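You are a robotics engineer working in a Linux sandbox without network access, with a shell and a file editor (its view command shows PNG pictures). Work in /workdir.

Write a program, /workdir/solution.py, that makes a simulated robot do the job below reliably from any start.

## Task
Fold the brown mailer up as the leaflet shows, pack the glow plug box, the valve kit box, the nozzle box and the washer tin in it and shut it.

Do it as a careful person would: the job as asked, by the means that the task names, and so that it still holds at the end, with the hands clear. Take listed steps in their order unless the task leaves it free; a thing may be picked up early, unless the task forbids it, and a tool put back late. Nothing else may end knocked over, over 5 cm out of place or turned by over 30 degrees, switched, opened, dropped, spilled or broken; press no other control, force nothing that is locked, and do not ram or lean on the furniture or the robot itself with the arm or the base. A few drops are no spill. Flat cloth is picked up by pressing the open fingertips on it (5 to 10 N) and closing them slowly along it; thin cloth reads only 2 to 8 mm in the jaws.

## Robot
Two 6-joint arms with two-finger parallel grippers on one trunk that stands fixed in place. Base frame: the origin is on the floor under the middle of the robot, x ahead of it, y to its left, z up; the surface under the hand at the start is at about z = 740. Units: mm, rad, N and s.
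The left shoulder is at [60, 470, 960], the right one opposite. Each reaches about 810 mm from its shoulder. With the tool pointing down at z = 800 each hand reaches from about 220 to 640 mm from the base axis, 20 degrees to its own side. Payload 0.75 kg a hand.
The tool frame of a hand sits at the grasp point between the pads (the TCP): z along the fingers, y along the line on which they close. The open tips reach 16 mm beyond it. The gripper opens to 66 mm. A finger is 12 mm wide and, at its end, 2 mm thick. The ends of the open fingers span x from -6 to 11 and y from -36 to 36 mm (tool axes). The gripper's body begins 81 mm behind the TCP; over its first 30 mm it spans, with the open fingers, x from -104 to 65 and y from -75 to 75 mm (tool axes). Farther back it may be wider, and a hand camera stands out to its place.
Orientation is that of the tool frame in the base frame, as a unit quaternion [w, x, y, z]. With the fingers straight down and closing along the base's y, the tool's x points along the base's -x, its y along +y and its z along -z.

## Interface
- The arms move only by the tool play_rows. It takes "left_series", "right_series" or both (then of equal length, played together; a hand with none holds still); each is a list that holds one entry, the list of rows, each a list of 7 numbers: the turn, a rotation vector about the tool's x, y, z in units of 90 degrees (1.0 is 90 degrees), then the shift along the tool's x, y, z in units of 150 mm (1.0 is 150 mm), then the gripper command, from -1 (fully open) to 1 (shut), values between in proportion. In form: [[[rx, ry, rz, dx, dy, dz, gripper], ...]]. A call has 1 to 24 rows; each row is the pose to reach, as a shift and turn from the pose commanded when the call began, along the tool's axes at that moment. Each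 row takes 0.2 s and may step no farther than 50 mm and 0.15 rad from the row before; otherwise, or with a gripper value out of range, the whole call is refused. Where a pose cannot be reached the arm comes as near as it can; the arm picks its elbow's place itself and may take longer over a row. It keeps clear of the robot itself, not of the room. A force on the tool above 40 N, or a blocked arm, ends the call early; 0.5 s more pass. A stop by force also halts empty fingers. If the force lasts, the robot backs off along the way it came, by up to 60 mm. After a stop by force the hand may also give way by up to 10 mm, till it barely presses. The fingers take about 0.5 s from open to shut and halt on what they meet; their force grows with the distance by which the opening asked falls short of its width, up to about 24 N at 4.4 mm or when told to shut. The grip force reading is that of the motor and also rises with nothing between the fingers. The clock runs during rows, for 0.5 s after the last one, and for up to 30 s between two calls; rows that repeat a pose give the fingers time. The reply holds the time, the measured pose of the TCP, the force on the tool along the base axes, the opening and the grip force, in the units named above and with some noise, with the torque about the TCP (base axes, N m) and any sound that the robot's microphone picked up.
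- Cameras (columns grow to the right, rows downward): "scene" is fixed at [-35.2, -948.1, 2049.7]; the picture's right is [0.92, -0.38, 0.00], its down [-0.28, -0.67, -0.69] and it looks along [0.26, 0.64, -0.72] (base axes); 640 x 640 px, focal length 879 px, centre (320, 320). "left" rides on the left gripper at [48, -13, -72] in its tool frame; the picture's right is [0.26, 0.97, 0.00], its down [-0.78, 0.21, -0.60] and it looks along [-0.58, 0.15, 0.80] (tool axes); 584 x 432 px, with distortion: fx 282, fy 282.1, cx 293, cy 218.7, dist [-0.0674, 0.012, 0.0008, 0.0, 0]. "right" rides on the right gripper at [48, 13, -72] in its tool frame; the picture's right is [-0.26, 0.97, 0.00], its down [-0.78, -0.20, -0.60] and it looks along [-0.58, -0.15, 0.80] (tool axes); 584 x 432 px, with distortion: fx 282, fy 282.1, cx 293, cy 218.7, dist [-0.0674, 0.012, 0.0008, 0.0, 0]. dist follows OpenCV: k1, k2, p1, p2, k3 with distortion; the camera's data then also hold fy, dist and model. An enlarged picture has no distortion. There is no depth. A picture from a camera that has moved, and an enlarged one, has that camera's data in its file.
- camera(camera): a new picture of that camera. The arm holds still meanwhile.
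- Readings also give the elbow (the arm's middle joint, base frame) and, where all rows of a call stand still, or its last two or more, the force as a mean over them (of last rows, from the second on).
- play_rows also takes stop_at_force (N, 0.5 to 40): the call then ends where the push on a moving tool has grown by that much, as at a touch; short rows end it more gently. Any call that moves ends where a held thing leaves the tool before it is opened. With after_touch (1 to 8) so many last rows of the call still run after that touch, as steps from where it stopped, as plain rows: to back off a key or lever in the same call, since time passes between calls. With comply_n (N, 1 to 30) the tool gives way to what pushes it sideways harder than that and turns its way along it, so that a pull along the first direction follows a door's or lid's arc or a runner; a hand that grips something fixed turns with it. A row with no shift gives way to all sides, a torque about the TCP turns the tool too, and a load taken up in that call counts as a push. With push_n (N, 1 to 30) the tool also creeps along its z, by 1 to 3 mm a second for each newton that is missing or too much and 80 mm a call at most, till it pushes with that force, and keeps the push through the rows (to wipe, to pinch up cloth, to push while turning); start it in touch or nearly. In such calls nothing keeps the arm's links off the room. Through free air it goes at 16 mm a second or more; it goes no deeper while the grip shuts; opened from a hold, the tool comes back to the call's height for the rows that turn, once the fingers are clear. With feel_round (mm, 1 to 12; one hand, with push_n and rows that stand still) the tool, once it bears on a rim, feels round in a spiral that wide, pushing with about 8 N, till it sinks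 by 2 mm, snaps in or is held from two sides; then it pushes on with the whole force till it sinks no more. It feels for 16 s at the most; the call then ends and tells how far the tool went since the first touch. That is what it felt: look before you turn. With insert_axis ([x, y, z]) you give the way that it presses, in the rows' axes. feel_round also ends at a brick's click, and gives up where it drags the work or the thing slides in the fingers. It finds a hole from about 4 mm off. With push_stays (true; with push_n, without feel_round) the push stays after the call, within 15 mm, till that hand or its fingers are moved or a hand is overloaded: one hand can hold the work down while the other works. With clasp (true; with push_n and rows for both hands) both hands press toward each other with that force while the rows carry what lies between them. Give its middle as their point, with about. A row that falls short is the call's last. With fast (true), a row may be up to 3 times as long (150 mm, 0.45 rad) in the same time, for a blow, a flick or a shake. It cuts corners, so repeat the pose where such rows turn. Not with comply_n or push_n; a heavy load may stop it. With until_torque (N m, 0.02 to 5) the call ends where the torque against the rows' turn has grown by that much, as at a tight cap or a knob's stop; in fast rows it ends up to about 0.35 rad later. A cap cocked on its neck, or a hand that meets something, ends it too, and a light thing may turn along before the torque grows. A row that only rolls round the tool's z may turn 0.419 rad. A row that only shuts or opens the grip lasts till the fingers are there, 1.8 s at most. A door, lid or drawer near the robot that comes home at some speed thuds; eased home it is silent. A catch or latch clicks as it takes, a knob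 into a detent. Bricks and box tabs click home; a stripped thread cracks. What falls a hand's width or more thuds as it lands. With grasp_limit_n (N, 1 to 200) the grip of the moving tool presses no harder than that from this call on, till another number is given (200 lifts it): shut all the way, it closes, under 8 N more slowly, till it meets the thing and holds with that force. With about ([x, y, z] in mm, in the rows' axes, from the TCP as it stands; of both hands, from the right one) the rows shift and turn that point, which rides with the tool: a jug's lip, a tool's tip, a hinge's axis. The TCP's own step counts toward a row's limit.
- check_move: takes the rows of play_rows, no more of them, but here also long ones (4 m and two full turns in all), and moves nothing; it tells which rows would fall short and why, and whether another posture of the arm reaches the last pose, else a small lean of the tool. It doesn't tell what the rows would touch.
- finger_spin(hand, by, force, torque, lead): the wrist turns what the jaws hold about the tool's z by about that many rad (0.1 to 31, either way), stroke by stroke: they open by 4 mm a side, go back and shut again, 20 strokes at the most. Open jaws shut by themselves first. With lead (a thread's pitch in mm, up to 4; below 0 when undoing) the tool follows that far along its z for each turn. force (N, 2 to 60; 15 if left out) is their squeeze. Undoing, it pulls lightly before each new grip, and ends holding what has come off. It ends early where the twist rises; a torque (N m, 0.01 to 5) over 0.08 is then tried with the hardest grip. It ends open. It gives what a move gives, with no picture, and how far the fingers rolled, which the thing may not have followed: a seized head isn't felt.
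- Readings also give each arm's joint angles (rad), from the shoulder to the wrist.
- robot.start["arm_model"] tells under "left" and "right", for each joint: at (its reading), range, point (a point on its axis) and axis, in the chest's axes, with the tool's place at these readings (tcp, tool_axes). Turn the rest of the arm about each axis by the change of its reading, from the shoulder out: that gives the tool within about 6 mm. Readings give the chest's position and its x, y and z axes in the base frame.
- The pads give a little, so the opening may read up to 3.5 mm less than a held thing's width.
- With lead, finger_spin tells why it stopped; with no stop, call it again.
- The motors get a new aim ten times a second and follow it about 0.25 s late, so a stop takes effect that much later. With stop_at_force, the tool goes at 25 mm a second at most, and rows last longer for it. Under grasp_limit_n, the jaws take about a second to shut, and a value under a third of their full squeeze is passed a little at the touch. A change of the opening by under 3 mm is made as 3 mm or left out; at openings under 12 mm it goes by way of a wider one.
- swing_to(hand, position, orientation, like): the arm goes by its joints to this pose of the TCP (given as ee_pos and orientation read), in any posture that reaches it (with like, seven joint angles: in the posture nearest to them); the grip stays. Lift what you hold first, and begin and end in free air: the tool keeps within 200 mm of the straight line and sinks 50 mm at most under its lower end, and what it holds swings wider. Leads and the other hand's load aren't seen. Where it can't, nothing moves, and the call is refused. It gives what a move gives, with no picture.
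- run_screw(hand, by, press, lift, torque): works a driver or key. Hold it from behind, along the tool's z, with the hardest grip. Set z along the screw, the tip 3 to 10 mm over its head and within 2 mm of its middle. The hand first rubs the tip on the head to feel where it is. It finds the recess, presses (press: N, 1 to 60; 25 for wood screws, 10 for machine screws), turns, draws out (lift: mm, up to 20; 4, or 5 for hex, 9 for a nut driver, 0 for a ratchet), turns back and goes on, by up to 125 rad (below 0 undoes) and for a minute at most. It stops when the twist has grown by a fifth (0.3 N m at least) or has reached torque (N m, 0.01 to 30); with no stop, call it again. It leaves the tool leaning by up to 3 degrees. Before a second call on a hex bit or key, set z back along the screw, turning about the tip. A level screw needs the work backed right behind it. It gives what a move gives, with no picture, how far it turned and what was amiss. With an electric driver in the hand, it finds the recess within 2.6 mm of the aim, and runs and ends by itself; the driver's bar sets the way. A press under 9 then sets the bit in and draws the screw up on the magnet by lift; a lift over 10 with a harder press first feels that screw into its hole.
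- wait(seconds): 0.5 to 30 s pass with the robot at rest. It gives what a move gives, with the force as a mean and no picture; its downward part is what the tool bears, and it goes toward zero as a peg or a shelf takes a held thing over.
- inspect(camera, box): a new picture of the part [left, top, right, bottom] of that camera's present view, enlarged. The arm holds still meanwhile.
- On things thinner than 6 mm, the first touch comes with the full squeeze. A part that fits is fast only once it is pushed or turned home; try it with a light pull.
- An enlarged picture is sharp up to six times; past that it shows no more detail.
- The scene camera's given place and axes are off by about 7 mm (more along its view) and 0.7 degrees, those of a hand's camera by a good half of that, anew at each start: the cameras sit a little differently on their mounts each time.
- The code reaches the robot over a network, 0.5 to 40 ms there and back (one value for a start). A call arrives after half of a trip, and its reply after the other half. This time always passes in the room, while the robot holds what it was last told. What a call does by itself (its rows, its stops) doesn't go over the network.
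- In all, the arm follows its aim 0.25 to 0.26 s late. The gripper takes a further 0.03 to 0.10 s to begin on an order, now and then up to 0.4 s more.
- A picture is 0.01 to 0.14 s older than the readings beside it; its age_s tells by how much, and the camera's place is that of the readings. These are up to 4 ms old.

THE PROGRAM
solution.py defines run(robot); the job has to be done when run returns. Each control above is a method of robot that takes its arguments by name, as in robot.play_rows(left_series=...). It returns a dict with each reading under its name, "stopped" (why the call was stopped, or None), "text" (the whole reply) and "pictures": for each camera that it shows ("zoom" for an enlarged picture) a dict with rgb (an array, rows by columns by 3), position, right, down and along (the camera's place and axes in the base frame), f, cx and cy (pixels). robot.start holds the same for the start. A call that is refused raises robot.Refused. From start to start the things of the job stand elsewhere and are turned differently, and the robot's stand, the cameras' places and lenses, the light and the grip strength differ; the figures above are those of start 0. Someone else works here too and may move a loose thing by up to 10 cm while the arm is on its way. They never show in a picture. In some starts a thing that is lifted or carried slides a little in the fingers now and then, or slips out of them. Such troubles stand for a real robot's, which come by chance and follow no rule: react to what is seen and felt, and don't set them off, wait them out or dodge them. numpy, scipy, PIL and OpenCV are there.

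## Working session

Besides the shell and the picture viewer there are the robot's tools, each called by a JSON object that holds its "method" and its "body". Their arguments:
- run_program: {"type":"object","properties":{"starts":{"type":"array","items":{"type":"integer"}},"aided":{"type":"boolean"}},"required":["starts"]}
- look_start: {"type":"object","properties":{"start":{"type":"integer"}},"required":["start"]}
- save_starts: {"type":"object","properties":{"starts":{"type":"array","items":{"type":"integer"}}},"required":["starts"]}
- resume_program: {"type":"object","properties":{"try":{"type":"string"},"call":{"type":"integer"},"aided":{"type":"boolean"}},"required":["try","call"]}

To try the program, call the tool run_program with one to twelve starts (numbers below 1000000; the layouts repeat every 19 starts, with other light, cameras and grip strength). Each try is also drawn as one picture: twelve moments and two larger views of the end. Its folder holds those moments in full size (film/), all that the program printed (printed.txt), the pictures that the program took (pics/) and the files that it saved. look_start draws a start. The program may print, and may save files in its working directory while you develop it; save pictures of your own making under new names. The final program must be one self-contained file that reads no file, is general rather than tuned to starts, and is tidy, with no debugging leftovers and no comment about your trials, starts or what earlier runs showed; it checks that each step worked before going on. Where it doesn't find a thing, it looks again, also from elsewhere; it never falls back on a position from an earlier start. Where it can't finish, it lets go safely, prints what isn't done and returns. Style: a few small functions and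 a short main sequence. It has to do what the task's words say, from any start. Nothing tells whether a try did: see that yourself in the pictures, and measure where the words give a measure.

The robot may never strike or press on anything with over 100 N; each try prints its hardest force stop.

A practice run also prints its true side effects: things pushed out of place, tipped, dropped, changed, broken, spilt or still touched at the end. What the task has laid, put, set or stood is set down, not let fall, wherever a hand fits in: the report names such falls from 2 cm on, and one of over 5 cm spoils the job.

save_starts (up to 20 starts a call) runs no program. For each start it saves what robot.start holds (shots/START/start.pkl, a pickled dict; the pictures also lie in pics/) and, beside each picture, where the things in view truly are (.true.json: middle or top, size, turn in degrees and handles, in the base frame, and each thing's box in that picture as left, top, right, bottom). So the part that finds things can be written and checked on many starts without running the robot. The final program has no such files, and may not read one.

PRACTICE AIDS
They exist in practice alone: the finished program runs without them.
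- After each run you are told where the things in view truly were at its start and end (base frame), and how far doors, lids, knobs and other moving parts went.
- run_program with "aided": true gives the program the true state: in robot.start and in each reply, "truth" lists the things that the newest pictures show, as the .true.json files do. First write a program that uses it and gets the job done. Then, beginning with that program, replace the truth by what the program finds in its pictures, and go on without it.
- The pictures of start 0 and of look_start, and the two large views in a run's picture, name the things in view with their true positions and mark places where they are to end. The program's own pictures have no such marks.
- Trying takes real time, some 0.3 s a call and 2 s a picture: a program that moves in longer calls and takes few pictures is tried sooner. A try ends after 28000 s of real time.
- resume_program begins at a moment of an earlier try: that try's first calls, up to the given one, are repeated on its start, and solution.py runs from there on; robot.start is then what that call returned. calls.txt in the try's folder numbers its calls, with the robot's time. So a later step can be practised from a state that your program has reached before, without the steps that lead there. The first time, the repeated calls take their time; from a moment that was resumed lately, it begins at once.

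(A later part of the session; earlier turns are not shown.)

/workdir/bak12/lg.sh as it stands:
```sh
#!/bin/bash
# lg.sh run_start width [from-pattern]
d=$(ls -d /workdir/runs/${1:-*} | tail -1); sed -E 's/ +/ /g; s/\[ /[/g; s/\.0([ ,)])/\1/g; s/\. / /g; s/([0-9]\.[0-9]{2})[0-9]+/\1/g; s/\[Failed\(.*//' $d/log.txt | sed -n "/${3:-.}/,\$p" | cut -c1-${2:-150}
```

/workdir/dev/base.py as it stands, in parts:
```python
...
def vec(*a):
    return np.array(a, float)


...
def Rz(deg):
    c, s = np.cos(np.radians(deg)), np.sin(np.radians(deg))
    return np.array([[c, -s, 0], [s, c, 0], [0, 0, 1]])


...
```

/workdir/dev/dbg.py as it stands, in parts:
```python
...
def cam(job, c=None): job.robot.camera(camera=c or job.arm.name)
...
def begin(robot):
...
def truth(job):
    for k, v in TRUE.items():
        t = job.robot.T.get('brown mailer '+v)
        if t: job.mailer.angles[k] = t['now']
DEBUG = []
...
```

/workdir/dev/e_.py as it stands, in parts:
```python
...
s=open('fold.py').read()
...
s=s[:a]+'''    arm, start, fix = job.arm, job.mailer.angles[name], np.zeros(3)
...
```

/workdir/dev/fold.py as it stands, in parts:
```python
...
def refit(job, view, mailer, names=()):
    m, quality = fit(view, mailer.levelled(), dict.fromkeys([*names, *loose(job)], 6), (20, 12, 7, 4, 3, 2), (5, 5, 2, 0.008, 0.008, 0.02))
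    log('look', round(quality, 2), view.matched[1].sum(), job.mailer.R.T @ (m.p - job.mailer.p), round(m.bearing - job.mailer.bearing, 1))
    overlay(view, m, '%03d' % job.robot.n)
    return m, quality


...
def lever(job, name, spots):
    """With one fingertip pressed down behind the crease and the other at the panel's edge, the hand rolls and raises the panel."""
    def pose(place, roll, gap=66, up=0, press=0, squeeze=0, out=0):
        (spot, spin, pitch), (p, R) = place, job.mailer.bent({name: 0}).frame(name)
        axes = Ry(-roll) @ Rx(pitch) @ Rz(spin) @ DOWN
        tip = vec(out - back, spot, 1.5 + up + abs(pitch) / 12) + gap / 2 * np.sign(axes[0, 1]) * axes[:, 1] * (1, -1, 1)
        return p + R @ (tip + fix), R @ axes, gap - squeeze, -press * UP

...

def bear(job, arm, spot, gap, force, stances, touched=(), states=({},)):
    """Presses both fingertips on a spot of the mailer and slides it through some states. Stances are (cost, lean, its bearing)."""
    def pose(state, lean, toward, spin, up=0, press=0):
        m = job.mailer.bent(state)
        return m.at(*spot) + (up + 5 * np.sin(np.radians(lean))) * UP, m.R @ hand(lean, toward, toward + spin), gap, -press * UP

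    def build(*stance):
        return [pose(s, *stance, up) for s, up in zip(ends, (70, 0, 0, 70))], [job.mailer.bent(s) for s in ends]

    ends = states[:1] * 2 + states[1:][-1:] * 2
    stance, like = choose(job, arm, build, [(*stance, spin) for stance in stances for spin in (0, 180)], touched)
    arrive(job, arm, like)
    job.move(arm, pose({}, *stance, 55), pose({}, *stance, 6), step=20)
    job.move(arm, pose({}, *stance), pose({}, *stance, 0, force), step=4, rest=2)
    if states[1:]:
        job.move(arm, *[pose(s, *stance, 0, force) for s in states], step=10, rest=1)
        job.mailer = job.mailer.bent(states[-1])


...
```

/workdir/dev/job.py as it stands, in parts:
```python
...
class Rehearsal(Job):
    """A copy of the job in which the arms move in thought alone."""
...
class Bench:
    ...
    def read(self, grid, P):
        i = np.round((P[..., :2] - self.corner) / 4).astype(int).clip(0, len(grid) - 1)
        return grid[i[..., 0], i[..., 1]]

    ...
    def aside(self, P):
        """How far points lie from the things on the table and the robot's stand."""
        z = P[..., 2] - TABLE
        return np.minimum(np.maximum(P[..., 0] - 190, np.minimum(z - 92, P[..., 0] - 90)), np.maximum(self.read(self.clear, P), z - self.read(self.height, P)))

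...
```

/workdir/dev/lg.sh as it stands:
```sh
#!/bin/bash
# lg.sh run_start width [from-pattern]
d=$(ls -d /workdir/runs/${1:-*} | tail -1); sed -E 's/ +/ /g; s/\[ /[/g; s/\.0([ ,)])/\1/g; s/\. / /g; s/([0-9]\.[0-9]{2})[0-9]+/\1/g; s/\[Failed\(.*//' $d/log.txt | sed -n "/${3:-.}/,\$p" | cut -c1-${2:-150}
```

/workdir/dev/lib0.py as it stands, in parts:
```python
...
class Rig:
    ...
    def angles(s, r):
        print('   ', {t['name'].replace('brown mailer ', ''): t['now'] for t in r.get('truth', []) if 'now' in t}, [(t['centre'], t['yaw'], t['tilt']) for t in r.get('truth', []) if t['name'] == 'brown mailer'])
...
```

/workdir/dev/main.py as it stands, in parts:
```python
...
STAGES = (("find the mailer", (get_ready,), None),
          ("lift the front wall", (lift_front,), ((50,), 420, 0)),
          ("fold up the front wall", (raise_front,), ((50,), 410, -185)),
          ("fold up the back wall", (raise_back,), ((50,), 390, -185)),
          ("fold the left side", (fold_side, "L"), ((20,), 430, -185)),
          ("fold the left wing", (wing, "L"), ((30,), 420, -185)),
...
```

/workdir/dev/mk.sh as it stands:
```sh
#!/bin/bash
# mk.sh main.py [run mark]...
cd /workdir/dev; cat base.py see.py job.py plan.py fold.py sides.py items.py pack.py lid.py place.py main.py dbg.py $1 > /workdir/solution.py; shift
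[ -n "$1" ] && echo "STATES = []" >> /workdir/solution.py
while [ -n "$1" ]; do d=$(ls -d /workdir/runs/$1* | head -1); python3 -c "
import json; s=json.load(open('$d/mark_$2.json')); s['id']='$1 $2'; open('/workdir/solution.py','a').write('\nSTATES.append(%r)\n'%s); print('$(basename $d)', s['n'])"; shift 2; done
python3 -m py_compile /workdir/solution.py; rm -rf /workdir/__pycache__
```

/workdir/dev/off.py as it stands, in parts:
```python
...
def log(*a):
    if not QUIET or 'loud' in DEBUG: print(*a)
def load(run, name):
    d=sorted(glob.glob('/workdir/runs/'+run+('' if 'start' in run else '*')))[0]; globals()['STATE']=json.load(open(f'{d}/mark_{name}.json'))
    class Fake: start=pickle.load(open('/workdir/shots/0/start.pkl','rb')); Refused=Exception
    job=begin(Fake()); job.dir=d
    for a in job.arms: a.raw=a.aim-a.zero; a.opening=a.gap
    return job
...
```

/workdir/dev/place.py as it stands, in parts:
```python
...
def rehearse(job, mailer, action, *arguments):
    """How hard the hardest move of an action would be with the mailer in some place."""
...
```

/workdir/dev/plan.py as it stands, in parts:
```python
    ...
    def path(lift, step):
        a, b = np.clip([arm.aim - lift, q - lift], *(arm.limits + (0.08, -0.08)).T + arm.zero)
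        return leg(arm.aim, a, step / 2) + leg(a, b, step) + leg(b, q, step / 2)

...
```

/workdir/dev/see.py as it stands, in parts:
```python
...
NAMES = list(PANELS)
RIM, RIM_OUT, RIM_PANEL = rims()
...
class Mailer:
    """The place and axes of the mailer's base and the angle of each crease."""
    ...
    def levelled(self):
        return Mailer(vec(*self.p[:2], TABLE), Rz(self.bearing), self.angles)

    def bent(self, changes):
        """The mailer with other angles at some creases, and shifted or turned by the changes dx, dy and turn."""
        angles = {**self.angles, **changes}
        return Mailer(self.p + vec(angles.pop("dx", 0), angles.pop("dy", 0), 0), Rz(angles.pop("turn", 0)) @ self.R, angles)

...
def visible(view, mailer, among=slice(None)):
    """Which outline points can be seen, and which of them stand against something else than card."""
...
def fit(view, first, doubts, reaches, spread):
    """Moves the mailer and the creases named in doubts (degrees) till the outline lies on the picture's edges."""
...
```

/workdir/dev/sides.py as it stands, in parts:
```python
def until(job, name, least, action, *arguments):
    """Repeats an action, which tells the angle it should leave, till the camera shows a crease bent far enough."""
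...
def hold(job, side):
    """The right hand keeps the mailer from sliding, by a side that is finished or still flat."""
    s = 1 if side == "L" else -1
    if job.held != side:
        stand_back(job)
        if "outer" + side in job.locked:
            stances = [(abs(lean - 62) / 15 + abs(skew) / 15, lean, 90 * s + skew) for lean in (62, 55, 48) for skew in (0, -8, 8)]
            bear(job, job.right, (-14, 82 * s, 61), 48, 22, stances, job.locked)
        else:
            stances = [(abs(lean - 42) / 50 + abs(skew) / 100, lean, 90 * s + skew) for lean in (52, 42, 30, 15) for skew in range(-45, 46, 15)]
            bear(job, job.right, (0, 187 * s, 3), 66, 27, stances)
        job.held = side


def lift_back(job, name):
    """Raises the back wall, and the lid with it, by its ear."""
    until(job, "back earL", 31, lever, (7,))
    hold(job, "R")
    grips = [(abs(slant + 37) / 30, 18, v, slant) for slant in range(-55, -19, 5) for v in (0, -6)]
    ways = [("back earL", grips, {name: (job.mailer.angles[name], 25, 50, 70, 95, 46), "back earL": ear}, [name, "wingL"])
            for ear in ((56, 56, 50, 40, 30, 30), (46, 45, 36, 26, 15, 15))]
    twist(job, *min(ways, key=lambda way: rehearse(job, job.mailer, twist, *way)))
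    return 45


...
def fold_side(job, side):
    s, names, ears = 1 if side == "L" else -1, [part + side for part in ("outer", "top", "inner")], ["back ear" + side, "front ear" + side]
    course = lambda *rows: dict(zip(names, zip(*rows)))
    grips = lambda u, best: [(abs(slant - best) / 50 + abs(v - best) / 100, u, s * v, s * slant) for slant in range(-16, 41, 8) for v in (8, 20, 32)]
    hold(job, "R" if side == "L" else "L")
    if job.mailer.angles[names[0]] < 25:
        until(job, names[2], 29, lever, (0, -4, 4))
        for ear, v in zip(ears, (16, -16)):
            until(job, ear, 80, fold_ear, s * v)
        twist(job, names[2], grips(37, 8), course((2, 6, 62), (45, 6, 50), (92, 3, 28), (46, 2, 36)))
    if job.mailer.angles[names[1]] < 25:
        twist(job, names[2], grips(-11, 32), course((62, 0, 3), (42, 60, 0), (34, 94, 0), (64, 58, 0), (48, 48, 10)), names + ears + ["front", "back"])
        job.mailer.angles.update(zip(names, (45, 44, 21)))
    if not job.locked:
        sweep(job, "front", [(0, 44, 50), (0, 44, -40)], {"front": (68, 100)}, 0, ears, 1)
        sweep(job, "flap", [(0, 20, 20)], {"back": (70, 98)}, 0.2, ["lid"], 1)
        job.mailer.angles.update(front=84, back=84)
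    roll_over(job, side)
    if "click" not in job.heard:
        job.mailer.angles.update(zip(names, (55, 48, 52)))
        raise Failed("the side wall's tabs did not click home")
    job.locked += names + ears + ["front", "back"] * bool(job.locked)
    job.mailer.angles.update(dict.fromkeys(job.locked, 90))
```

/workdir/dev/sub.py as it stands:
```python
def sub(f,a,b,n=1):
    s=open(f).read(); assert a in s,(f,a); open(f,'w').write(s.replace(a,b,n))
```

View /workdir/pics/m.png

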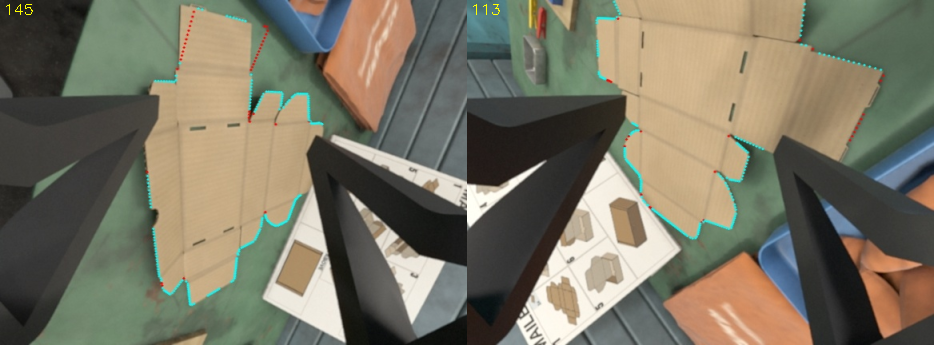

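```bash
cd /workdir/runs; grep -E "LWT|LIW|RWT|RIW" 087_start22/log.txt | sed -E 's/ +/ /g' | tail -22 | cut -c1-90 | tr '\n' ';'; echo; for d in $(grep -l "click" */log.txt); do echo "== $d"; grep -B5 -A3 "heard: click" $d | grep -E "#|heard|^pinch" | sed -E 's/ +/ /g; s/ T \[.*op/ op/; s/tips \[[^]]*\]//' | cut -c1-100 | head -9 | tr '\n' ';' | cut -c1-560; echo; done 2>/dev/null | tail -30
```

```text
 #382 RWT=2 LLW=155 ROW=2 L=-1 z=752 tilt=5; #383 RWT=-0 LLW=95 ROW=-0 z=742 tilt=0; #433 RIW=12; #446 RIW=64; #447 RIW=30; #476 RIW=49 RWT=7 ROW=4; #477 RIW=54 RWT=9 ROW=7; #478 RIW=46 ROW=43; #479 RIW=27 RWT=2 ROW=90; #480 RWT=4 tilt=2; #482 RIW=30 RWT=1 ROW=48; #488 RIW=9 RWT=-1 ROW=64 tilt=0; #489 RIW=11 RWT=28 ROW=58; #490 RIW=8 RWT=83 ROW=33; #491 RWT=64 ROW=55; #492 RWT=60 ROW=59; #494 RIW=18 RWT=44 ROW=45; #499 RIW=61 RWT=97 ROW=90; #500 RIW=90 RWT=77; #501 RIW=98 RWT=83; #520 LIW=98 RLW=168 L=-1; #521 LWT=82 RLW=102;
== 065_start0/log.txt
 #322 LWT=78 LIW=101; TXT 324 701.9 ['heard: click, click'] None; #324 LWT=80;

== 066_start0/log.txt
 #316 LWT=73 x=402 y=200 z=742 yaw=-31; #317 LIW=106; #319 LOW=90 LFE=90 LBE=90; TXT 320 702.1 ['heard: click, click'] None; #320 LWT=80 LIW=99; #321 LWT=85; #323 LIW=94 BW=88 FW=88;

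== 067_start0/log.txt
 #316 LWT=73 x=402 y=200 z=742 yaw=-31; #317 LIW=106; #319 LOW=90 LFE=90 LBE=90; TXT 320 702.1 ['heard: click, click'] None; #320 LWT=80 LIW=99; #321 LWT=85; #323 LIW=94 FW=88 BW=88;

== 068_start0/log.txt
 #316 LWT=73 x=402 y=200 z=742 yaw=-31; #317 LIW=106; #319 LOW=90 LFE=90 LBE=90; TXT 320 702.2 ['heard: click, click'] None; #320 LWT=80 LIW=99; #321 LWT=84; #323 LIW=95 BW=88 FW=88;

== 075_start0/log.txt
pinch 16 5 958.6  [-14.6 -81.4 33.5] err [-2.6 0.7 7.1] F [ 2.1 0.7 15.1] op 13.7 24.2; #441 RIW=106 RWT=74;pinch 0 5 960.5  [-14.7 -85.6 29.9] err [-2.7 -1.3 3.7] F [ 9.5 -2.7 9.7] op 8.7 16.2; #442 RWT=77;pinch 0 20 961.6  [-14.9 -85.6 29.3] err [-2.8 -1.2 3.2] F [ 0.6 -1.3 18.7] op 8.7 16.3; TXT 443 963.1 ['heard: click, click'] None; #443 RIW=100 RWT=80;pinch -10 10 963.1  [-14.6 -85.4 28.1] err [-2.5 -1.8 1.8] F [ 4.6 -2.4 7.7] op 10.3 19.6;pinch 16 10 965.6  [-14.8 -80.6 28.8] err [-2.7 1.2 2.5] F [-3.9 2.2 11.9] op 14.2 24.5;

== 086_start4/log.txt
 #314 LOW=90 LWT=87 LIW=76 LBE=91; #315 LWT=77 LIW=93; TXT 316 793.5 ['heard: click, click'] None; #316 LWT=80 LIW=100;pinch 793.5  [-29.4 86.8 27.4] err [0.5 2.4 1.3] F [-4.7 0.3 4.9] op 8.6 19.3;

== 087_start20/log.txt

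== 087_start21/log.txt

== 087_start22/log.txt
 #334 LIW=83 LWT=82 LOW=90; #335 LIW=102 LWT=72; #336 LIW=106;pinch 862.5  [-12.1 86.1 29.3] err [2.9 1.6 3.3] F [-2.9 -0.8 7.5] op 8.2 24.7; TXT 337 867.0 ['heard: click, click'] None; #337 LIW=101 LWT=80 FW=87 ROW=-1;pinch 867.0  [-14. 85.9 28. ] err [1. 1.5 1.9] F [-0.7 -0.4 4.5] op 8.6 24.8; #499 RIW=61 RWT=97 ROW=90; #500 RIW=90 RWT=77;
```

```bash
cd /workdir/runs; python3 - <<'EOF'
import glob,os,re,json,time
prev=None
for d in sorted(glob.glob('0[678]*')):
    if d[:3] in ('069','087') and not d.endswith(('start5','start22')): continue
    fs=[f for f in glob.glob(d+'/*') if os.path.getmtime(f)>1e9 and os.path.isfile(f)]
    if not fs: continue
    ts=sorted(os.path.getmtime(f) for f in fs)
    ms=sorted((json.load(open(f)).get('n'),json.load(open(f)).get('clock')) for f in fs if 'mark_' in f)
    last=open(d+'/calls.txt').read().split('\n')[-2]
    print(d,time.strftime('%d %H:%M',time.gmtime(ts[0])),'gap %5.0f'%(ts[0]-prev) if prev else '', 'dur %5.0f'%(ts[-1]-ts[0]), ms[:1], last[:14]); prev=ts[-1]
EOF
```

```text
060_start0 04 00:07  dur   245 [(275, None)] 294 631.9 s in
061_start0 04 00:17 gap   345 dur   153 [(277, None)] 296 631.6 s in
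062_start0 04 00:23 gap   228 dur   158 [(296, None)] 296 632.6 s in
063_start0 04 00:29 gap   237 dur   928 [] 197 413.8 s ca
064_start0 04 00:48 gap   173 dur   243 [(297, None)] 315 688.2 s in
065_start0 04 00:55 gap   166 dur   307 [] 330 705.6 s ca
066_start0 04 01:02 gap   131 dur   419 [(344, None)] 371 851.3 s pl
067_start0 04 01:12 gap   172 dur    81 [] 336 734.0 s ca
068_start0 04 01:14 gap    44 dur   312 [(336, None)] 377 849.8 s ca
069_start5 04 01:21 gap    93 dur    61 [(33, None)] 33 40.4 s swin
070_start0 04 01:23 gap    63 dur   254 [(368, None)] 389 837.8 s pl
071_start0 04 01:29 gap   128 dur   567 [(336, None)] 414 906.4 s ca
072_start0 04 01:42 gap   197 dur   314 [(338, None)] 401 876.5 s ca
073_start0 04 01:49 gap   106 dur   569 [(370, None)] 442 963.1 s ca
074_start0 04 02:00 gap   113 dur   586 [(432, None)] 450 969.2 s pl
075_start0 04 02:12 gap   120 dur   146 [(432, None)] 453 979.6 s pl
076_start0 04 02:21 gap   409 dur   369 [(457, None)] 524 1120.4 s c
077_start0 04 02:29 gap    83 dur   522 [(498, None)] 599 1275.9 s c
078_start0 04 02:40 gap   162 dur   756 [(469, None)] 601 1308.9 s s
079_start0 04 02:56 gap   183 dur   832 [(580, None)] 642 1390.7 s p
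080_start0 04 03:12 gap   128 dur   684 [(642, None)] 681 1471.1 s c
081_start0 04 03:24 gap    70 dur   271 [(681, None)] 684 1469.9 s s
082_start0 04 03:31 gap   101 dur   228 [(681, None)] 734 1539.1 s i
083_start0 04 03:38 gap   227 dur   121 [(681, None)] 717 1503.6 s i
084_start0 04 03:41 gap    69 dur    81 [] 708 1501.6 s p
085_start0 04 03:44 gap    83 dur   123 [(681, None)] 716 1502.6 s i
086_start1 04 04:27 gap  2463 dur    90 [] 33 40.7 s swin
086_start11 04 04:27 gap  -119 dur  3297 [(33, None)] 369 1100.0 s s
086_start13 04 04:27 gap -3267 dur  1922 [(33, None)] 254 712.9 s sw
086_start15 04 04:27 gap -1951 dur  1769 [(33, None)] 264 627.1 s sw
086_start19 04 04:27 gap -1744 dur  2002 [(33, None)] 294 754.4 s sw
086_start2 04 04:28 gap -1974 dur   541 [(34, None)] 107 208.9 s sw
086_start3 04 04:28 gap  -540 dur   226 [(33, None)] 73 110.8 s swi
086_start4 04 04:27 gap  -281 dur  2675 [(33, None)] 363 900.3 s sw
086_start6 04 04:27 gap -2648 dur    92 [] 33 40.1 s swin
086_start7 04 04:27 gap  -118 dur  1340 [(33, None)] 196 460.2 s sw
087_start22 04 05:41 gap  3120 dur  5024 [(33, 39.6)] 768 1906.6 s i
088_start26 04 07:12 gap   438 dur   667 [(35, 37.6)] 145 238.2 s ca
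089_start23 04 07:24 gap    44 dur   335 [(35, 33.3)] 105 157.7 s ca
```

```bash
cd /workdir/dev; ./lg.sh "085*" 150 | grep -Ev "^(go|look)" | head -60; echo ======; ./lg.sh 087_start22 150 "mark s9" | grep -Ev "^(go|look|way|there)" | head -42; python3 -c "
import json; s=json.load(open('/workdir/runs/085_start0/mark_681.json')); print({k:round(v) for k,v in s['angles'].items()}, s['place'])"; ls ../runs/080_start0 | grep mark
```

```text
 #680 TF=34 RLW=95 RWT=81 LWT=94 FW=90 RIW=98 LIW=86 ROW=90 BW=91 x=409 y=211 z=741 yaw=24 nox=411 noy=148 noz=753 vax=366 vay=256 vaz=752 glx=438 gly
@681
 #682 LOW=90
 #684 LLW=94 LBE=90
gauge flap 39 21.5 33.6
{'base': 0, 'front': 90, 'back': 90, 'lid': np.float64(3.58), 'flap': np.float64(34.41), 'front earL': 89.65, 'back earL': 92.02, 'wingL': np.float64(
== mark flap 684 None
choose 0.02 [0, 0, 1]
@684
 #688 TF=53 L=11
pinch 1480.3 tips [41.3 0.8 171.4] [2.4 0.7 176.9] err [1.5 0.7 5.4] F [6.7 -6.9 3.1] T [1 1.9 -0.6] op 39.3 0.7
 #690 TF=84
pinch 1481.7 tips [36.3 0.8 152 ] [-3 0.7 157.9] err [-0.9 0.7 5.3] F [0.1 0.6 7.2] T [1.8 2.4 0 ] op 39.7 1.4
 #692 TF=122 L=14
pinch 1483.4 tips [32.5 0.1 139.6] [7.1 0 142.2] err [2.6 0.1 4.5] F [1.5 0.4 4.8] T [0 -0.2 -1 ] op 25.5 3.1
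 #693 TF=118
 #694 TF=120 L=30 vax=363
pinch 1485 tips [9.7 0.2 128.3] [-19.4 -0.1 121.6] err [1.9 0.1 5.2] F [3.5 -4.7 0.4] T [-0.1 1 -0.6] op 29.8 3.5
 #696 TF=118 L=54
pinch 1486.3 tips [-11.7 -1.4 105.6] [-38.1 -1.5 90.9] err [-2.2 -1.4 3.6] F [-0.6 -0.1 7.1] T [1.5 0.4 0.6] op 30.2 4.2
 #698 TF=104 L=70 x=415 nox=418 vax=371 glx=443 wax=405
pinch 1487.6 tips [-16.4 -1.6 85.9] [-44 -1.7 65.7] err [-1.3 -1.6 2.9] F [-1.5 -1.1 5.1] T [0.5 0.6 -0.6] op 34.2 2.6
pinch 1489 tips [-9.2 -1.2 84.9] [-60.8 -1.6 63.4] err [4.7 -1.4 5 ] F [0.1 1.3 -0.8] T [0.7 -1.4 1.3] op 55.9 0.8
 #702 TF=100 L=77
pinch 1490.3 tips [-12.4 -1.7 74.5] [-75.4 -2.2 60.8] err [3.5 -1.9 3.2] F [-1.6 6.6 3 ] T [-0.9 -1.4 -0 ] op 64.4 1.1
 #704 L=80
pinch 1491.7 tips [-14.3 -1.7 70.5] [-78.1 -2.1 69.5] err [4.8 -1.9 8.9] F [-3.4 9.7 13.2] T [2.1 -4.7 1.8] op 63.8 0.0
 #705 RFE=90
pinch 1493 tips [-14.1 -1.9 70.1] [-77.7 -2.1 71.1] err [4.8 -2 9.6] F [-5.2 9.8 20.7] T [3.1 -6.8 2.7] op 63.6 0.0
pinch 1494.4 tips [-14 -1.9 70.1] [-77.6 -2.2 71.1] err [4.9 -2 9.6] F [-4.6 9.6 20.6] T [3.1 -6.7 2.6] op 63.6 0.2
pinch 1495.7 tips [-13.9 -1.9 70.1] [-77.5 -2.2 71.1] err [5 -2.1 9.6] F [-4.2 9 20.8] T [2.9 -6.9 2.3] op 63.6 0.0
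== mark shut 716 None
======
== mark s9 642 1587.6
here [363.7 265.5 740 ] -155 0.40 [0.9 0 ] 
choose 0.91 [30, 0, -15, 1]
@642
 #648 L=-4 TF=-0
gripped 1.7
 #649 BW=91 L=11 TF=34 x=356 y=270 nox=333 vax=382 vay=228 glx=321 wax=347
 #650 TF=67
 #652 L=1 TF=35
@653
gauge flap 35 0.5 34.9
choose 0 [0, 0, -1]
@655
 #659 L=36 TF=111
 #660 L=86 TF=41 x=349 nox=327 vax=376 glx=314 gly=248 wax=342 way=268
 #662 L=51 TF=47
@662
gauge lid 54 1.1 50.8
@664
gauge lid 36 3.6 50.8
@666
gauge lid 50 0.6 50.8
@669
gauge lid 46 1.4 50.8
@671
gauge lid 53 0.5 50.8
choose 0 [0, 0, -1]
@673
 #676 TF=64
 #677 L=64 x=325 y=258 nox=303 noy=306 vax=353 vay=216 glx=291 gly=238 wax=319 way=259
 #678 L=87 TF=40
 #680 L=53 TF=47
@680
gauge lid 50 0.9 52.8
@682
gauge lid 29 0.9 52.8
@684
gauge lid 40 1 52.8
@686
gauge lid 50 1.4 52.8
@688
gauge lid 52 0.8 52.8
{'base': 0, 'front': 90, 'back': 90, 'lid': 0, 'flap': 42, 'front earL': 90, 'back earL': 92, 'wingL': 98, 'outerL': 90, 'topL': 90, 'innerL': 90, 'front earR': 94, 'back earR': 93, 'wingR': 98, 'outerR': 90, 'topR': 90, 'innerR': 90} {'()': [{'@': [397.0, 209.0, 740.0]}, {'@': [[0.9205048534524404, -0.39073112848927377, 0.0], [0.39073112848927377, 0.9205048534524404, 0.0], [0.0, 0.0, 1.0]]}]}
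mark_642.json
mark_651.json
mark_656.json
mark_668.json
mark_679.json
mark_wr.json
```

```bash
cd /workdir/runs; for s in 25 27 33; do echo == $s; grep -m1 -B5 -A2 "robot's body" 087_start$s/log.txt | sed -E 's/ +/ /g' | cut -c1-330; done; echo; for s in 20 21 22 25 27 29 32 33; do echo $s $(grep -E "^(here|== mark)" 087_start$s/log.txt | sed -E 's/ +/ /g; s/ 740\. ?//; s/([0-9]\.[0-9])[0-9]+/\1/g; s/\[Failed.*//; s/== mark (s[0-9]+) [0-9]+/\1/; s/here //; s/\.[0-9] ?([0-9]+)\.[0-9]? ?\]/ \1]/; s/ \[[-0-9. ]*\] (\[\])?$//' | head -16| tr '\n' ' '); done; tail -30 /tmp/s6a.txt | cut -c1-170
```

```text
== 25
there 3.0 3.0353692411729734 [0.7 2.3 0.5 0.4 0. 1. 0.1 0.8 2.9] [Failed('the left hand has no way to get there'), 9]
choose 3.24 [34, 30, 0, -1]
@242
go [ 0.1 -0. ] 5.8 19
look 0.82 32 [-2.3 2.9 -1.1] -0.2
 TXT 245 689.3 ["left hand out of reach, approached as far as the arm can: row 1 (row 1: the arm would meet the robot's body; short by 8.0 mm and 0.0 rad)"] None
FAILED the left hand was stopped (out of reach)
@245
== 27
there 1.6 3.1409510182879385 [0.6 0.6 0.6 0.8 3.2 0.2 0.6 2.2] [Failed('the left hand has no way to get there'), 4]
choose 1.6 [34, 30, 0, -1]
@221
go [ 0.2 -0. ] 4.0 23
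look 0.92 35 [-0. -0.1 0.3] 0.1
 TXT 225 545.1 ["left hand out of reach, approached as far as the arm can: row 4 (row 4: the arm would meet the robot's body; short by 5.0 mm and 0.0 rad)"] None
FAILED the left hand was stopped (out of reach)
@227
== 33
there 0.0 2.8164103759663948 [0.7] [Failed('the left hand has no way to get there'), 2]
choose 0.0 [34, 0, 0, -1]
@230
go [ 0.2 -0. ] 3.4 26
look 0.34 17 [ 4. -0.7 0.3] 1.0
 TXT 234 517.3 ["left hand out of reach, approached as far as the arm can: row 4 (row 4: the arm would meet the robot's body; short by 7.0 mm and 0.0 rad)"] None
 #234 x=281
FAILED the left hand was stopped (out of reach)

20 s0 39.2 [415 154] 26 0.2 s1 91.6 [421 160] 26 0.2 s2 229.3 [424 164] 24 inf [396 114] 4 2.4 s3 492.6 [394 105] 6 4.5 [439 102] -29 1.8 [442. 109.2] -29 0.9 [445 118] -29 1.1
21 s0 38.8 [432 218] 21 -0.2 s1 116.5 [434 219] 22 inf [422 201] 22 1.3 s2 232.0 [425 200] 22 inf [336 189] 2 2.3 s3 560.6 [317 192] 7 inf [470 215] -26 2.7 [462 225] -25 inf [444 188] -34 1.4 [444 190] -34 1.4
22 s0 39.6 [405 204] 21 2.7 [415 195] 21 2.7 [480 217] 22 -0.5 s1 159.3 [480 217] 22 inf [409 188] 23 1.0 s2 239.8 [409 186] 24 3.7 [348 166] 4 0.6 s3 560.3 [325 169] 9 inf [449 163] -30 4.5 s4 870.2 [453 165] -30 inf [392 192] -10 0.4
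25 s0 39.6 [387 210] 20 -0.1 s1 115.8 [388 211] 20 0.8 s2 208.6 [388 210] 20 inf [324 179] -10 0.9 s3 614.2 [237 188] 13 inf [255 189] 5 inf [255 189] 5 inf
27 s0 39.0 [363 244] 23 -0.3 s1 133.3 [364. 246.2] 23 0.5 s2 189.7 [364 244] 23 inf [323 192] 4 0.7 s3 490.9 [298 195] 11 inf [297 197] 11 inf [297 196] 11 inf
29 s0 40.5 [373 188] 8 3.0 [382 172] 9 0.0 s1 103.5 [391 171] 9 0.5 s2 187.5 [392 174] 9 2.9 [316 152] -6 1.0 [253 160] 9 inf [253 157] 9 inf
32 s0 32.5 [304 322] 9 inf [358 319] 13 0.6 s1 96.0 [361 321] 13 0.8 s2 151.7 [361 322] 13 3.5 [323 276] 14 0.8 s3 404.2 [316. 276.2] 14 inf [359 274] -16 2.8 [359 272] -16 3.0 [358 276] -16 2.8
33 s0 78.8 [391 120] 15 -0.0 s1 156.2 [400 116] 15 0.5 s2 209.6 [399 123] 16 inf [312 86] 11 1.3 [320 75] 10 3.0 [284 75] 11 4.6
 there 0.0 inf [1.1 1. 0.4 0.5] [Failed('the left hand has no way to get there'), 5]
 way [372. 0. 740.] -34 -30 0.0
 there 0.0 inf [3. 1. 0.4 0.5] [Failed('the left hand has no way to get there'), 5]
 way [420. 24. 740.] -29 -25 0.0
 there 0.0 inf [0.8 1.1 0.5 2.8] [Failed('the left hand has no way to get there'), 5]
 way [432. 108. 740.] -59 -55 0.0
 there 0.0 inf [] [Failed('the right hand has no way to get there'), 1]
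3 FAILED there is no place where the hands can do it

069_start12: here [480.2 336.5 740. ] -60 -0.192292376928197 [0.3 0.3] []
[0 0.3 0s] here [480.2 336.5 740. ] -60 inf [] [Failed('the right hand has no way to get there'), 1]
 way [408. 276. 740.] -35 25 0.0
 way [444. 276. 740.] -25 35 2.0
 way [456. 276. 740.] -35 25 0.0
 way [384. 276. 740.] 25 85 8.0
 way [432. 288. 740.] -45 15 0.0
 way [372. 276. 740.] -25 35 2.8
 way [444. 276. 740.] -15 45 3.5
 way [432. 276. 740.] -5 55 5.0
 way [468. 276. 740.] -45 15 0.0
 way [420. 276. 740.] 15 75 7.0
 way [432. 264. 740.] 25 85 7.2
 way [396. 252. 740.] 35 95 7.0
 way [456. 312. 740.] -50 10 0.0
 way [468. 312. 740.] -40 20 0.0
 way [504. 276. 740.] -50 10 0.0
 way [432. 312. 740.] -60 0 0.0
 there 0.0 inf [] [Failed('the right hand has no way to get there'), 1]
1 FAILED there is no place where the hands can do it
```

```bash
cd /workdir/dev; cat > e_.py <<'EOF'
from sub import sub
sub('job.py',"np.maximum(P[..., 0] - 190, np.minimum(z - 92, P[..., 0] - 90))","np.maximum(P[..., 0] - 190, np.minimum(z - 120, P[..., 0] - 110))")
sub('fold.py',"def bear(job, arm, spot, gap, force, stances, touched=(), states=({},)):","def bear(job, arm, spot, gap, force, stances, touched=(), states=({},), ahead=()):")
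sub('fold.py',"        return [pose(s, *stance, up) for s, up in zip(ends, (70, 0, 0, 70))], [job.mailer.bent(s) for s in ends]\n\n    ends = states[:1] * 2 + states[1:][-1:] * 2\n",
 "        return [pose(s, *stance, up) for s, up in ends], [job.mailer.bent(s) for s, _ in ends]\n\n    ends = [(states[0], 70), (states[0], 0), *[(s, 0) for s in ahead], *[(s, up) for s in states[1:][-1:] for up in (0, 70)]]\n")
sub('sides.py',"bear(job, job.right, (0, 187 * s, 3), 66, 27, stances)","bear(job, job.right, (0, 187 * s, 3), 66, 27, stances, ahead=[{\"back\": angle} for angle in (80, 105, 130)])")
sub('sides.py',"        until(job, names[2], 29, lever, (0, -4, 4))","        until(job, names[2], 29 if job.locked else 17, lever, (0, -4, 4))")
sub('sides.py','''    until(job, "back earL", 31, lever, (7,))\n''','''    if job.mailer.angles[name] < 8:\n        until(job, "back earL", 31, lever, (7,))\n''')
sub('fold.py',"    log('look', round(quality, 2)","    index, matched = view.matched\n    weight = 1 + 3 * np.isin(RIM_PANEL[index], [NAMES.index(name) for name in names]) * visible(view, m, index)[1] if len(index) else index\n    quality = weight @ matched / max(weight.sum(), 30)\n    log('look', round(quality, 2)")
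sub('fold.py',"    m, quality = fit(view, mailer.levelled(), dict","    m, _ = fit(view, mailer.levelled(), dict")
EOF
python3 e_.py; head -12 s1.py | cut -c1-260; cat > s10.py <<'EOF'
exec(open('/workdir/dev/off.py').read())
from multiprocessing import Pool
survey=lambda *a:None
J=load('087_start22','s0'); J.bench.clear=J.bench.clear*0+200
ST={2:dict(front=33),3:dict(front=84),4:{'front':84,'back':84,'back earL':30,'innerL':31},
    5:{'front':86,'back':86,'back earL':90,'front earL':90,'innerL':90,'topL':90,'outerL':90}}
ST[6]={**ST[5],'wingL':96}; ST[7]={**ST[6],'front':90,'back':90,'back earR':90,'front earR':90,'innerR':90,'topR':90,'outerR':90}
def cell(a):
    k,x,y,b=a; m=Mailer(vec(x,y,740),Rz(b)).bent(ST[k]); job=Rehearsal(J,m); job.locked=[n for n,v in ST[k].items() if v==90]
    c=rehearse(job,m,*STAGES[k][1]); return '%d'%min(c,9) if c<99 else chr(96+min(WHY[1],26))
if __name__=='__main__':
  with Pool(2) as P:
    for k,bs in ((3,range(-40,61,10)),(4,range(-70,21,10)),(2,range(-60,61,10)),(6,range(140,241,10))):
        print('stage',k,bs,'x 330 370 410 450 490',flush=True)
        for y in (20,90,160,230,300,360):
            o=P.map(cell,[(k,x,y,b) for x in (330,370,410,450,490) for b in bs],2); n=len(bs); print('%4d'%y,' '.join(''.join(o[i*n:i*n+n]) for i in range(5)),flush=True)
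EOF
nohup python3 s10.py > /tmp/s10.txt 2>&1 &
cat > m23.py <<'EOF'
def run(robot):
    job = begin(robot); DEBUG.extend(['set', 'shut', 'peak'])
    lever(job, 'front', (-40, 40)); cam(job); truth(job)
    lever(job, 'front', (-40, 40)); cam(job); truth(job)
    lever(job, "back earL", (7,)); cam(job)
EOF
./mk.sh m23.py 087_start26 s0
```

```text
exec(open('/workdir/dev/off.py').read())
import time
from multiprocessing import Pool
def fresh(r,beta,phi=-42,angles={},locked=[]):
    job=load('069_start7','cal'); job.bench.clear=job.bench.clear*0+300; job.locked=list(locked)
    job.mailer=Mailer(vec(60,470,740)+Rz(phi)@vec(r,0,0),Rz(phi+beta)).bent({**angles,**dict.fromkeys(locked,90)}); return job
LL=['outerL','topL','innerL','front earL','back earL']; RR=[n[:-1]+'R' for n in LL]+['front','back']
CASES={'walls':(lambda j:raise_walls(j),{},[]),'sideL':(lambda j:fold_side(j,'L'),dict(front=83,back=83),[]),'sideR':(lambda j:fold_side(j,'R'),dict(front=85,back=85),LL),
 'wingR':(lambda j:wing(j,'R'),{},LL+RR),'wingL':(lambda j:wing(j,'L'),dict(wingR=95),LL+RR),'shut':(lambda j:shut(j),dict(wingR=95,wingL=95),LL+RR)}
def one(a):
    k,r,b=a; f,ang,lock=CASES[k]; job=fresh(r,b,angles=ang,locked=lock); t=time.process_time(); c=rehearse(job,job.mailer,f)
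    return ('%.1f@%d'%(c,np.argmax(SCAN)) if c<99 else 'X@%d'%len(SCAN)),time.process_time()-t
087_start26 33
```

{"method": "resume_program", "body": {"try": "087_start26", "call": 33, "aided": true}}

```text
start 26: the program ran to its end; ended at 105 s after 35 calls; force stops 0; side effects: none; picture: runs/090_start26/film.png
truly, at the start (base frame, mm): brown mailer middle [441.0, 225.0, 741.0], turned -52.0 degrees; glow plug box middle [612.0, -115.0, 762.0], turned -76.0 degrees; brown mailer inside top [444.0, 227.0, 743.0], turned -52.0 degrees; valve kit box middle [543.0, -98.0, 761.0], turned -76.0 degrees; nozzle box middle [428.0, -113.0, 762.0], turned -82.0 degrees; washer tin middle [492.0, -181.0, 761.0], turned -79.0 degrees; brown mailer front wall middle [376.0, 174.0, 741.0], turned to 0.0 degrees (shut 90.0, open 0.0); brown mailer left front ear middle [307.0, 264.0, 741.0], turned to -0.0 degrees (shut 90.0, open 0.0); blue cloth middle [500.0, -338.0, 758.0], its own corners [[609.0, -280.0, 751.0], [585.0, -366.0, 741.0], [403.0, -345.0, 741.0], [485.0, -249.0, 748.0]], 26% lying open; brown mailer left outer wall middle [365.0, 321.0, 741.0], turned to -0.0 degrees (shut 90.0, open 0.0); brown mailer left wall top middle [346.0, 347.0, 741.0], turned to 0.0 degrees (shut 90.0, open 0.0); brown mailer left inner wall middle [326.0, 372.0, 741.0], turned to 0.0 degrees (shut 90.0, open 0.0); brown mailer right front ear middle [447.0, 85.0, 741.0], turned to -0.0 degrees (shut 90.0, open 0.0); brown mailer back wall middle [506.0, 276.0, 741.0], turned to -0.0 degrees (shut 90.0, open 0.0); brown mailer left back ear middle [435.0, 364.0, 741.0], turned to 0.0 degrees (shut 90.0, open 0.0); brown mailer right outer wall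 middle [516.0, 128.0, 741.0], turned to -0.0 degrees (shut 90.0, open 0.0)
truly, at the end (base frame, mm): brown mailer middle [446.0, 226.0, 742.0], turned -53.0 degrees; glow plug box middle [612.0, -115.0, 762.0], turned -76.0 degrees; brown mailer inside top [449.0, 228.0, 743.0], turned -53.0 degrees; valve kit box middle [543.0, -98.0, 761.0], turned -76.0 degrees; nozzle box middle [428.0, -113.0, 762.0], turned -82.0 degrees; washer tin middle [492.0, -181.0, 761.0], turned -79.0 degrees; brown mailer left back ear middle [444.0, 363.0, 753.0], turned to 27.8 degrees (shut 90.0, open 0.0); brown mailer left outer wall middle [372.0, 323.0, 742.0], turned to 0.0 degrees (shut 90.0, open 0.0); brown mailer left wall top middle [352.0, 349.0, 742.0], turned to -0.0 degrees (shut 90.0, open 0.0); brown mailer left lid wing middle [515.0, 408.0, 742.0], turned to 0.1 degrees (shut 90.0, open 0.0); brown mailer left inner wall middle [333.0, 374.0, 742.0], turned to -0.0 degrees (shut 90.0, open 0.0); brown mailer back wall middle [512.0, 276.0, 742.0], turned to -0.0 degrees (shut 90.0, open 0.0); brown mailer left front ear middle [317.0, 270.0, 758.0], turned to 0.0 degrees (shut 90.0, open 0.0); brown mailer lid middle [577.0, 326.0, 742.0], turned to 0.0 degrees (shut 90.0, open 0.0); brown mailer front wall middle [385.0, 179.0, 759.0], turned to 37.6 degrees (shut 90.0, open 0.0); brown mailer tuck flap middle [638.0, 373.0, 742.0], turned to 0.0 degrees (shut 90.0, open 0.0)
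truly, parts that move: brown mailer front wall turns from 90 (shut) to 0 (open) degrees: 0 at the start, 0 to 49.5 on the way, 37.6 at the end; brown mailer left front ear turns from 90 (shut) to 0 (open) degrees: -0 at the start, -0 to -0 on the way, 0 at the end; brown mailer left outer wall turns from 90 (shut) to 0 (open) degrees: -0 at the start, -0 to -0 on the way, 0 at the end; brown mailer left wall top turns from 90 (shut) to 0 (open) degrees: 0 at the start, 0 to 0 on the way, -0 at the end; brown mailer left inner wall turns from 90 (shut) to 0 (open) degrees: 0 at the start, 0 to 0 on the way, -0 at the end; brown mailer right front ear turns from 90 (shut) to 0 (open) degrees: -0 at the start, -0 to -0 on the way, 0 at the end; brown mailer back wall turns from 90 (shut) to 0 (open) degrees: -0 at the start, -0 to -0 on the way, -0 at the end; brown mailer left back ear turns from 90 (shut) to 0 (open) degrees: 0 at the start, 0 to 32 on the way, 27.8 at the end
```

```bash
cd /workdir/dev; ./lg.sh "090*" 125 | grep -Ev "^(@|go|choose|look)" | sed -E 's/ T \[.*op/ op/'; cat /tmp/s10.txt;  ./lg.sh 087_start22 100 "@32" | head -12
```

```text
state 087_start26 s0
 #34 x=441 y=225 z=741 yaw=38 nox=428 noy=-113 noz=762 vax=543 vay=-98 vaz=761 glx=612 gly=-115 glz=762 wax=492 way=-181 waz=
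shut 45.7 tips [-49.5 38.5 2.7] [-112 38.6 1.3] err [1.2 -1.4 -0.4] F [-1.7 1.9 18.6] op 62.5 9.6
edge 62.5 0.0
set 48.4 tips [-46.3 39 2.6] [-112.1 39.2 -0.3] err [-0.2 -0.9 -0.5] F [-1.7 5.5 21.1] op 65.9 0.1
shut 54.1 tips [-46.5 39 2.5] [-111.5 39.2 -0.3] err [0 -0.9 -0.7] F [-2.2 1.9 22.2] op 65.1 7.7
 #43 FW=28
peak 57.7 tips [-51.3 39 2.8] [-104.4 39.6 27.4] err [-1.9 -0.7 -1.8] F [0.4 -3.8 15.1] op 58.5 6.5
 #44 FW=23
shut 66.8 tips [-49.5 40.1 1.8] [-105.7 40.6 0.4] err [1.5 0.4 -1.3] F [-0.8 0.9 18.4] op 56.2 9.4
edge 56.2 -2.2
set 69.7 tips [-40.8 40.3 2 ] [-106.7 40.4 -0.8] err [-1 0.4 -1.1] F [-2.4 6.8 21.9] op 65.9 0.1
shut 75.5 tips [-41 40.4 2 ] [-105.4 40.5 -0.6] err [-0.5 0.4 -1.2] F [-1.8 -0.9 20.3] op 64.4 8.6
 #54 FW=50
peak 79 tips [-43.5 40.6 2.5] [-97.8 41.2 27.8] err [-0.9 0.9 -1.8] F [0.4 -3.2 16.7] op 59.9 5.4
 #55 FW=38
 #56 x=444 y=228
shut 89.5 tips [76.3 82.5 2.6] [75.9 142.1 1.4] err [0.1 0.9 -0.4] F [-3.1 7.7 21 ] op 59.6 9.5
edge 59.6 0.6
set 92.2 tips [76.3 80.3 2.5] [75.9 142.8 0.1] err [0.1 1.2 -0.4] F [-3.1 6.4 21 ] op 62.5 0.0
shut 97.9 tips [76.4 80.3 2.4] [76 142 0.2] err [0.2 0.9 -0.6] F [-3.6 6.5 23.2] op 61.8 9.5
 #65 LBE=32
peak 101.5 tips [76 84.4 3 ] [76 134.6 26.6] err [0 2.2 -1.7] F [1.3 -2.1 16.5] op 55.5 6.6
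 #66 LBE=28
stage 3 range(-40, 61, 10) x 330 370 410 450 490
  20 ccd2224dddd cddd3324ddd aaaaaaaaaac aaaaaaaaaaa aaaaaaaaaaa
  90 cc52224dddc cdd42224edc dddd22224cc ddddd2224cc aaaaaaaaaaa
 160 cc21125dddc cdd21124ecc dddd22224cc dddd5222ccc ddddd52cccc
 230 cc11112ddcc cdd21123ccc dddd2112ccc dddd522cccc ddddd5ccccc
 300 cc12122dccc cdd2211cccc dddd21ccccc dddddcccccc ddddccccccc
 360 cc2112ccccc cdd22cccccc cddcccccccc ccccccccccc ccccccccccc
stage 4 range(-70, 21, 10) x 330 370 410 450 490
@322
go [0.1 -0 ] 0.2 24
look 0.83 58 [-0 0.6 -0.2] -0.9
 #327 LLW=-10 L=7 TF=3
 #329 LLW=-1 BW=82 L=1
choose 1.45 [15, -24, -1]
@330
go [0.2 -0 ] 0.2 21
look 0.56 86 [3.1 -0.8 0.8] 0.4
 #334 LIW=83 LWT=82 LOW=90
 #335 LIW=102 LWT=72
 #336 LIW=106
```

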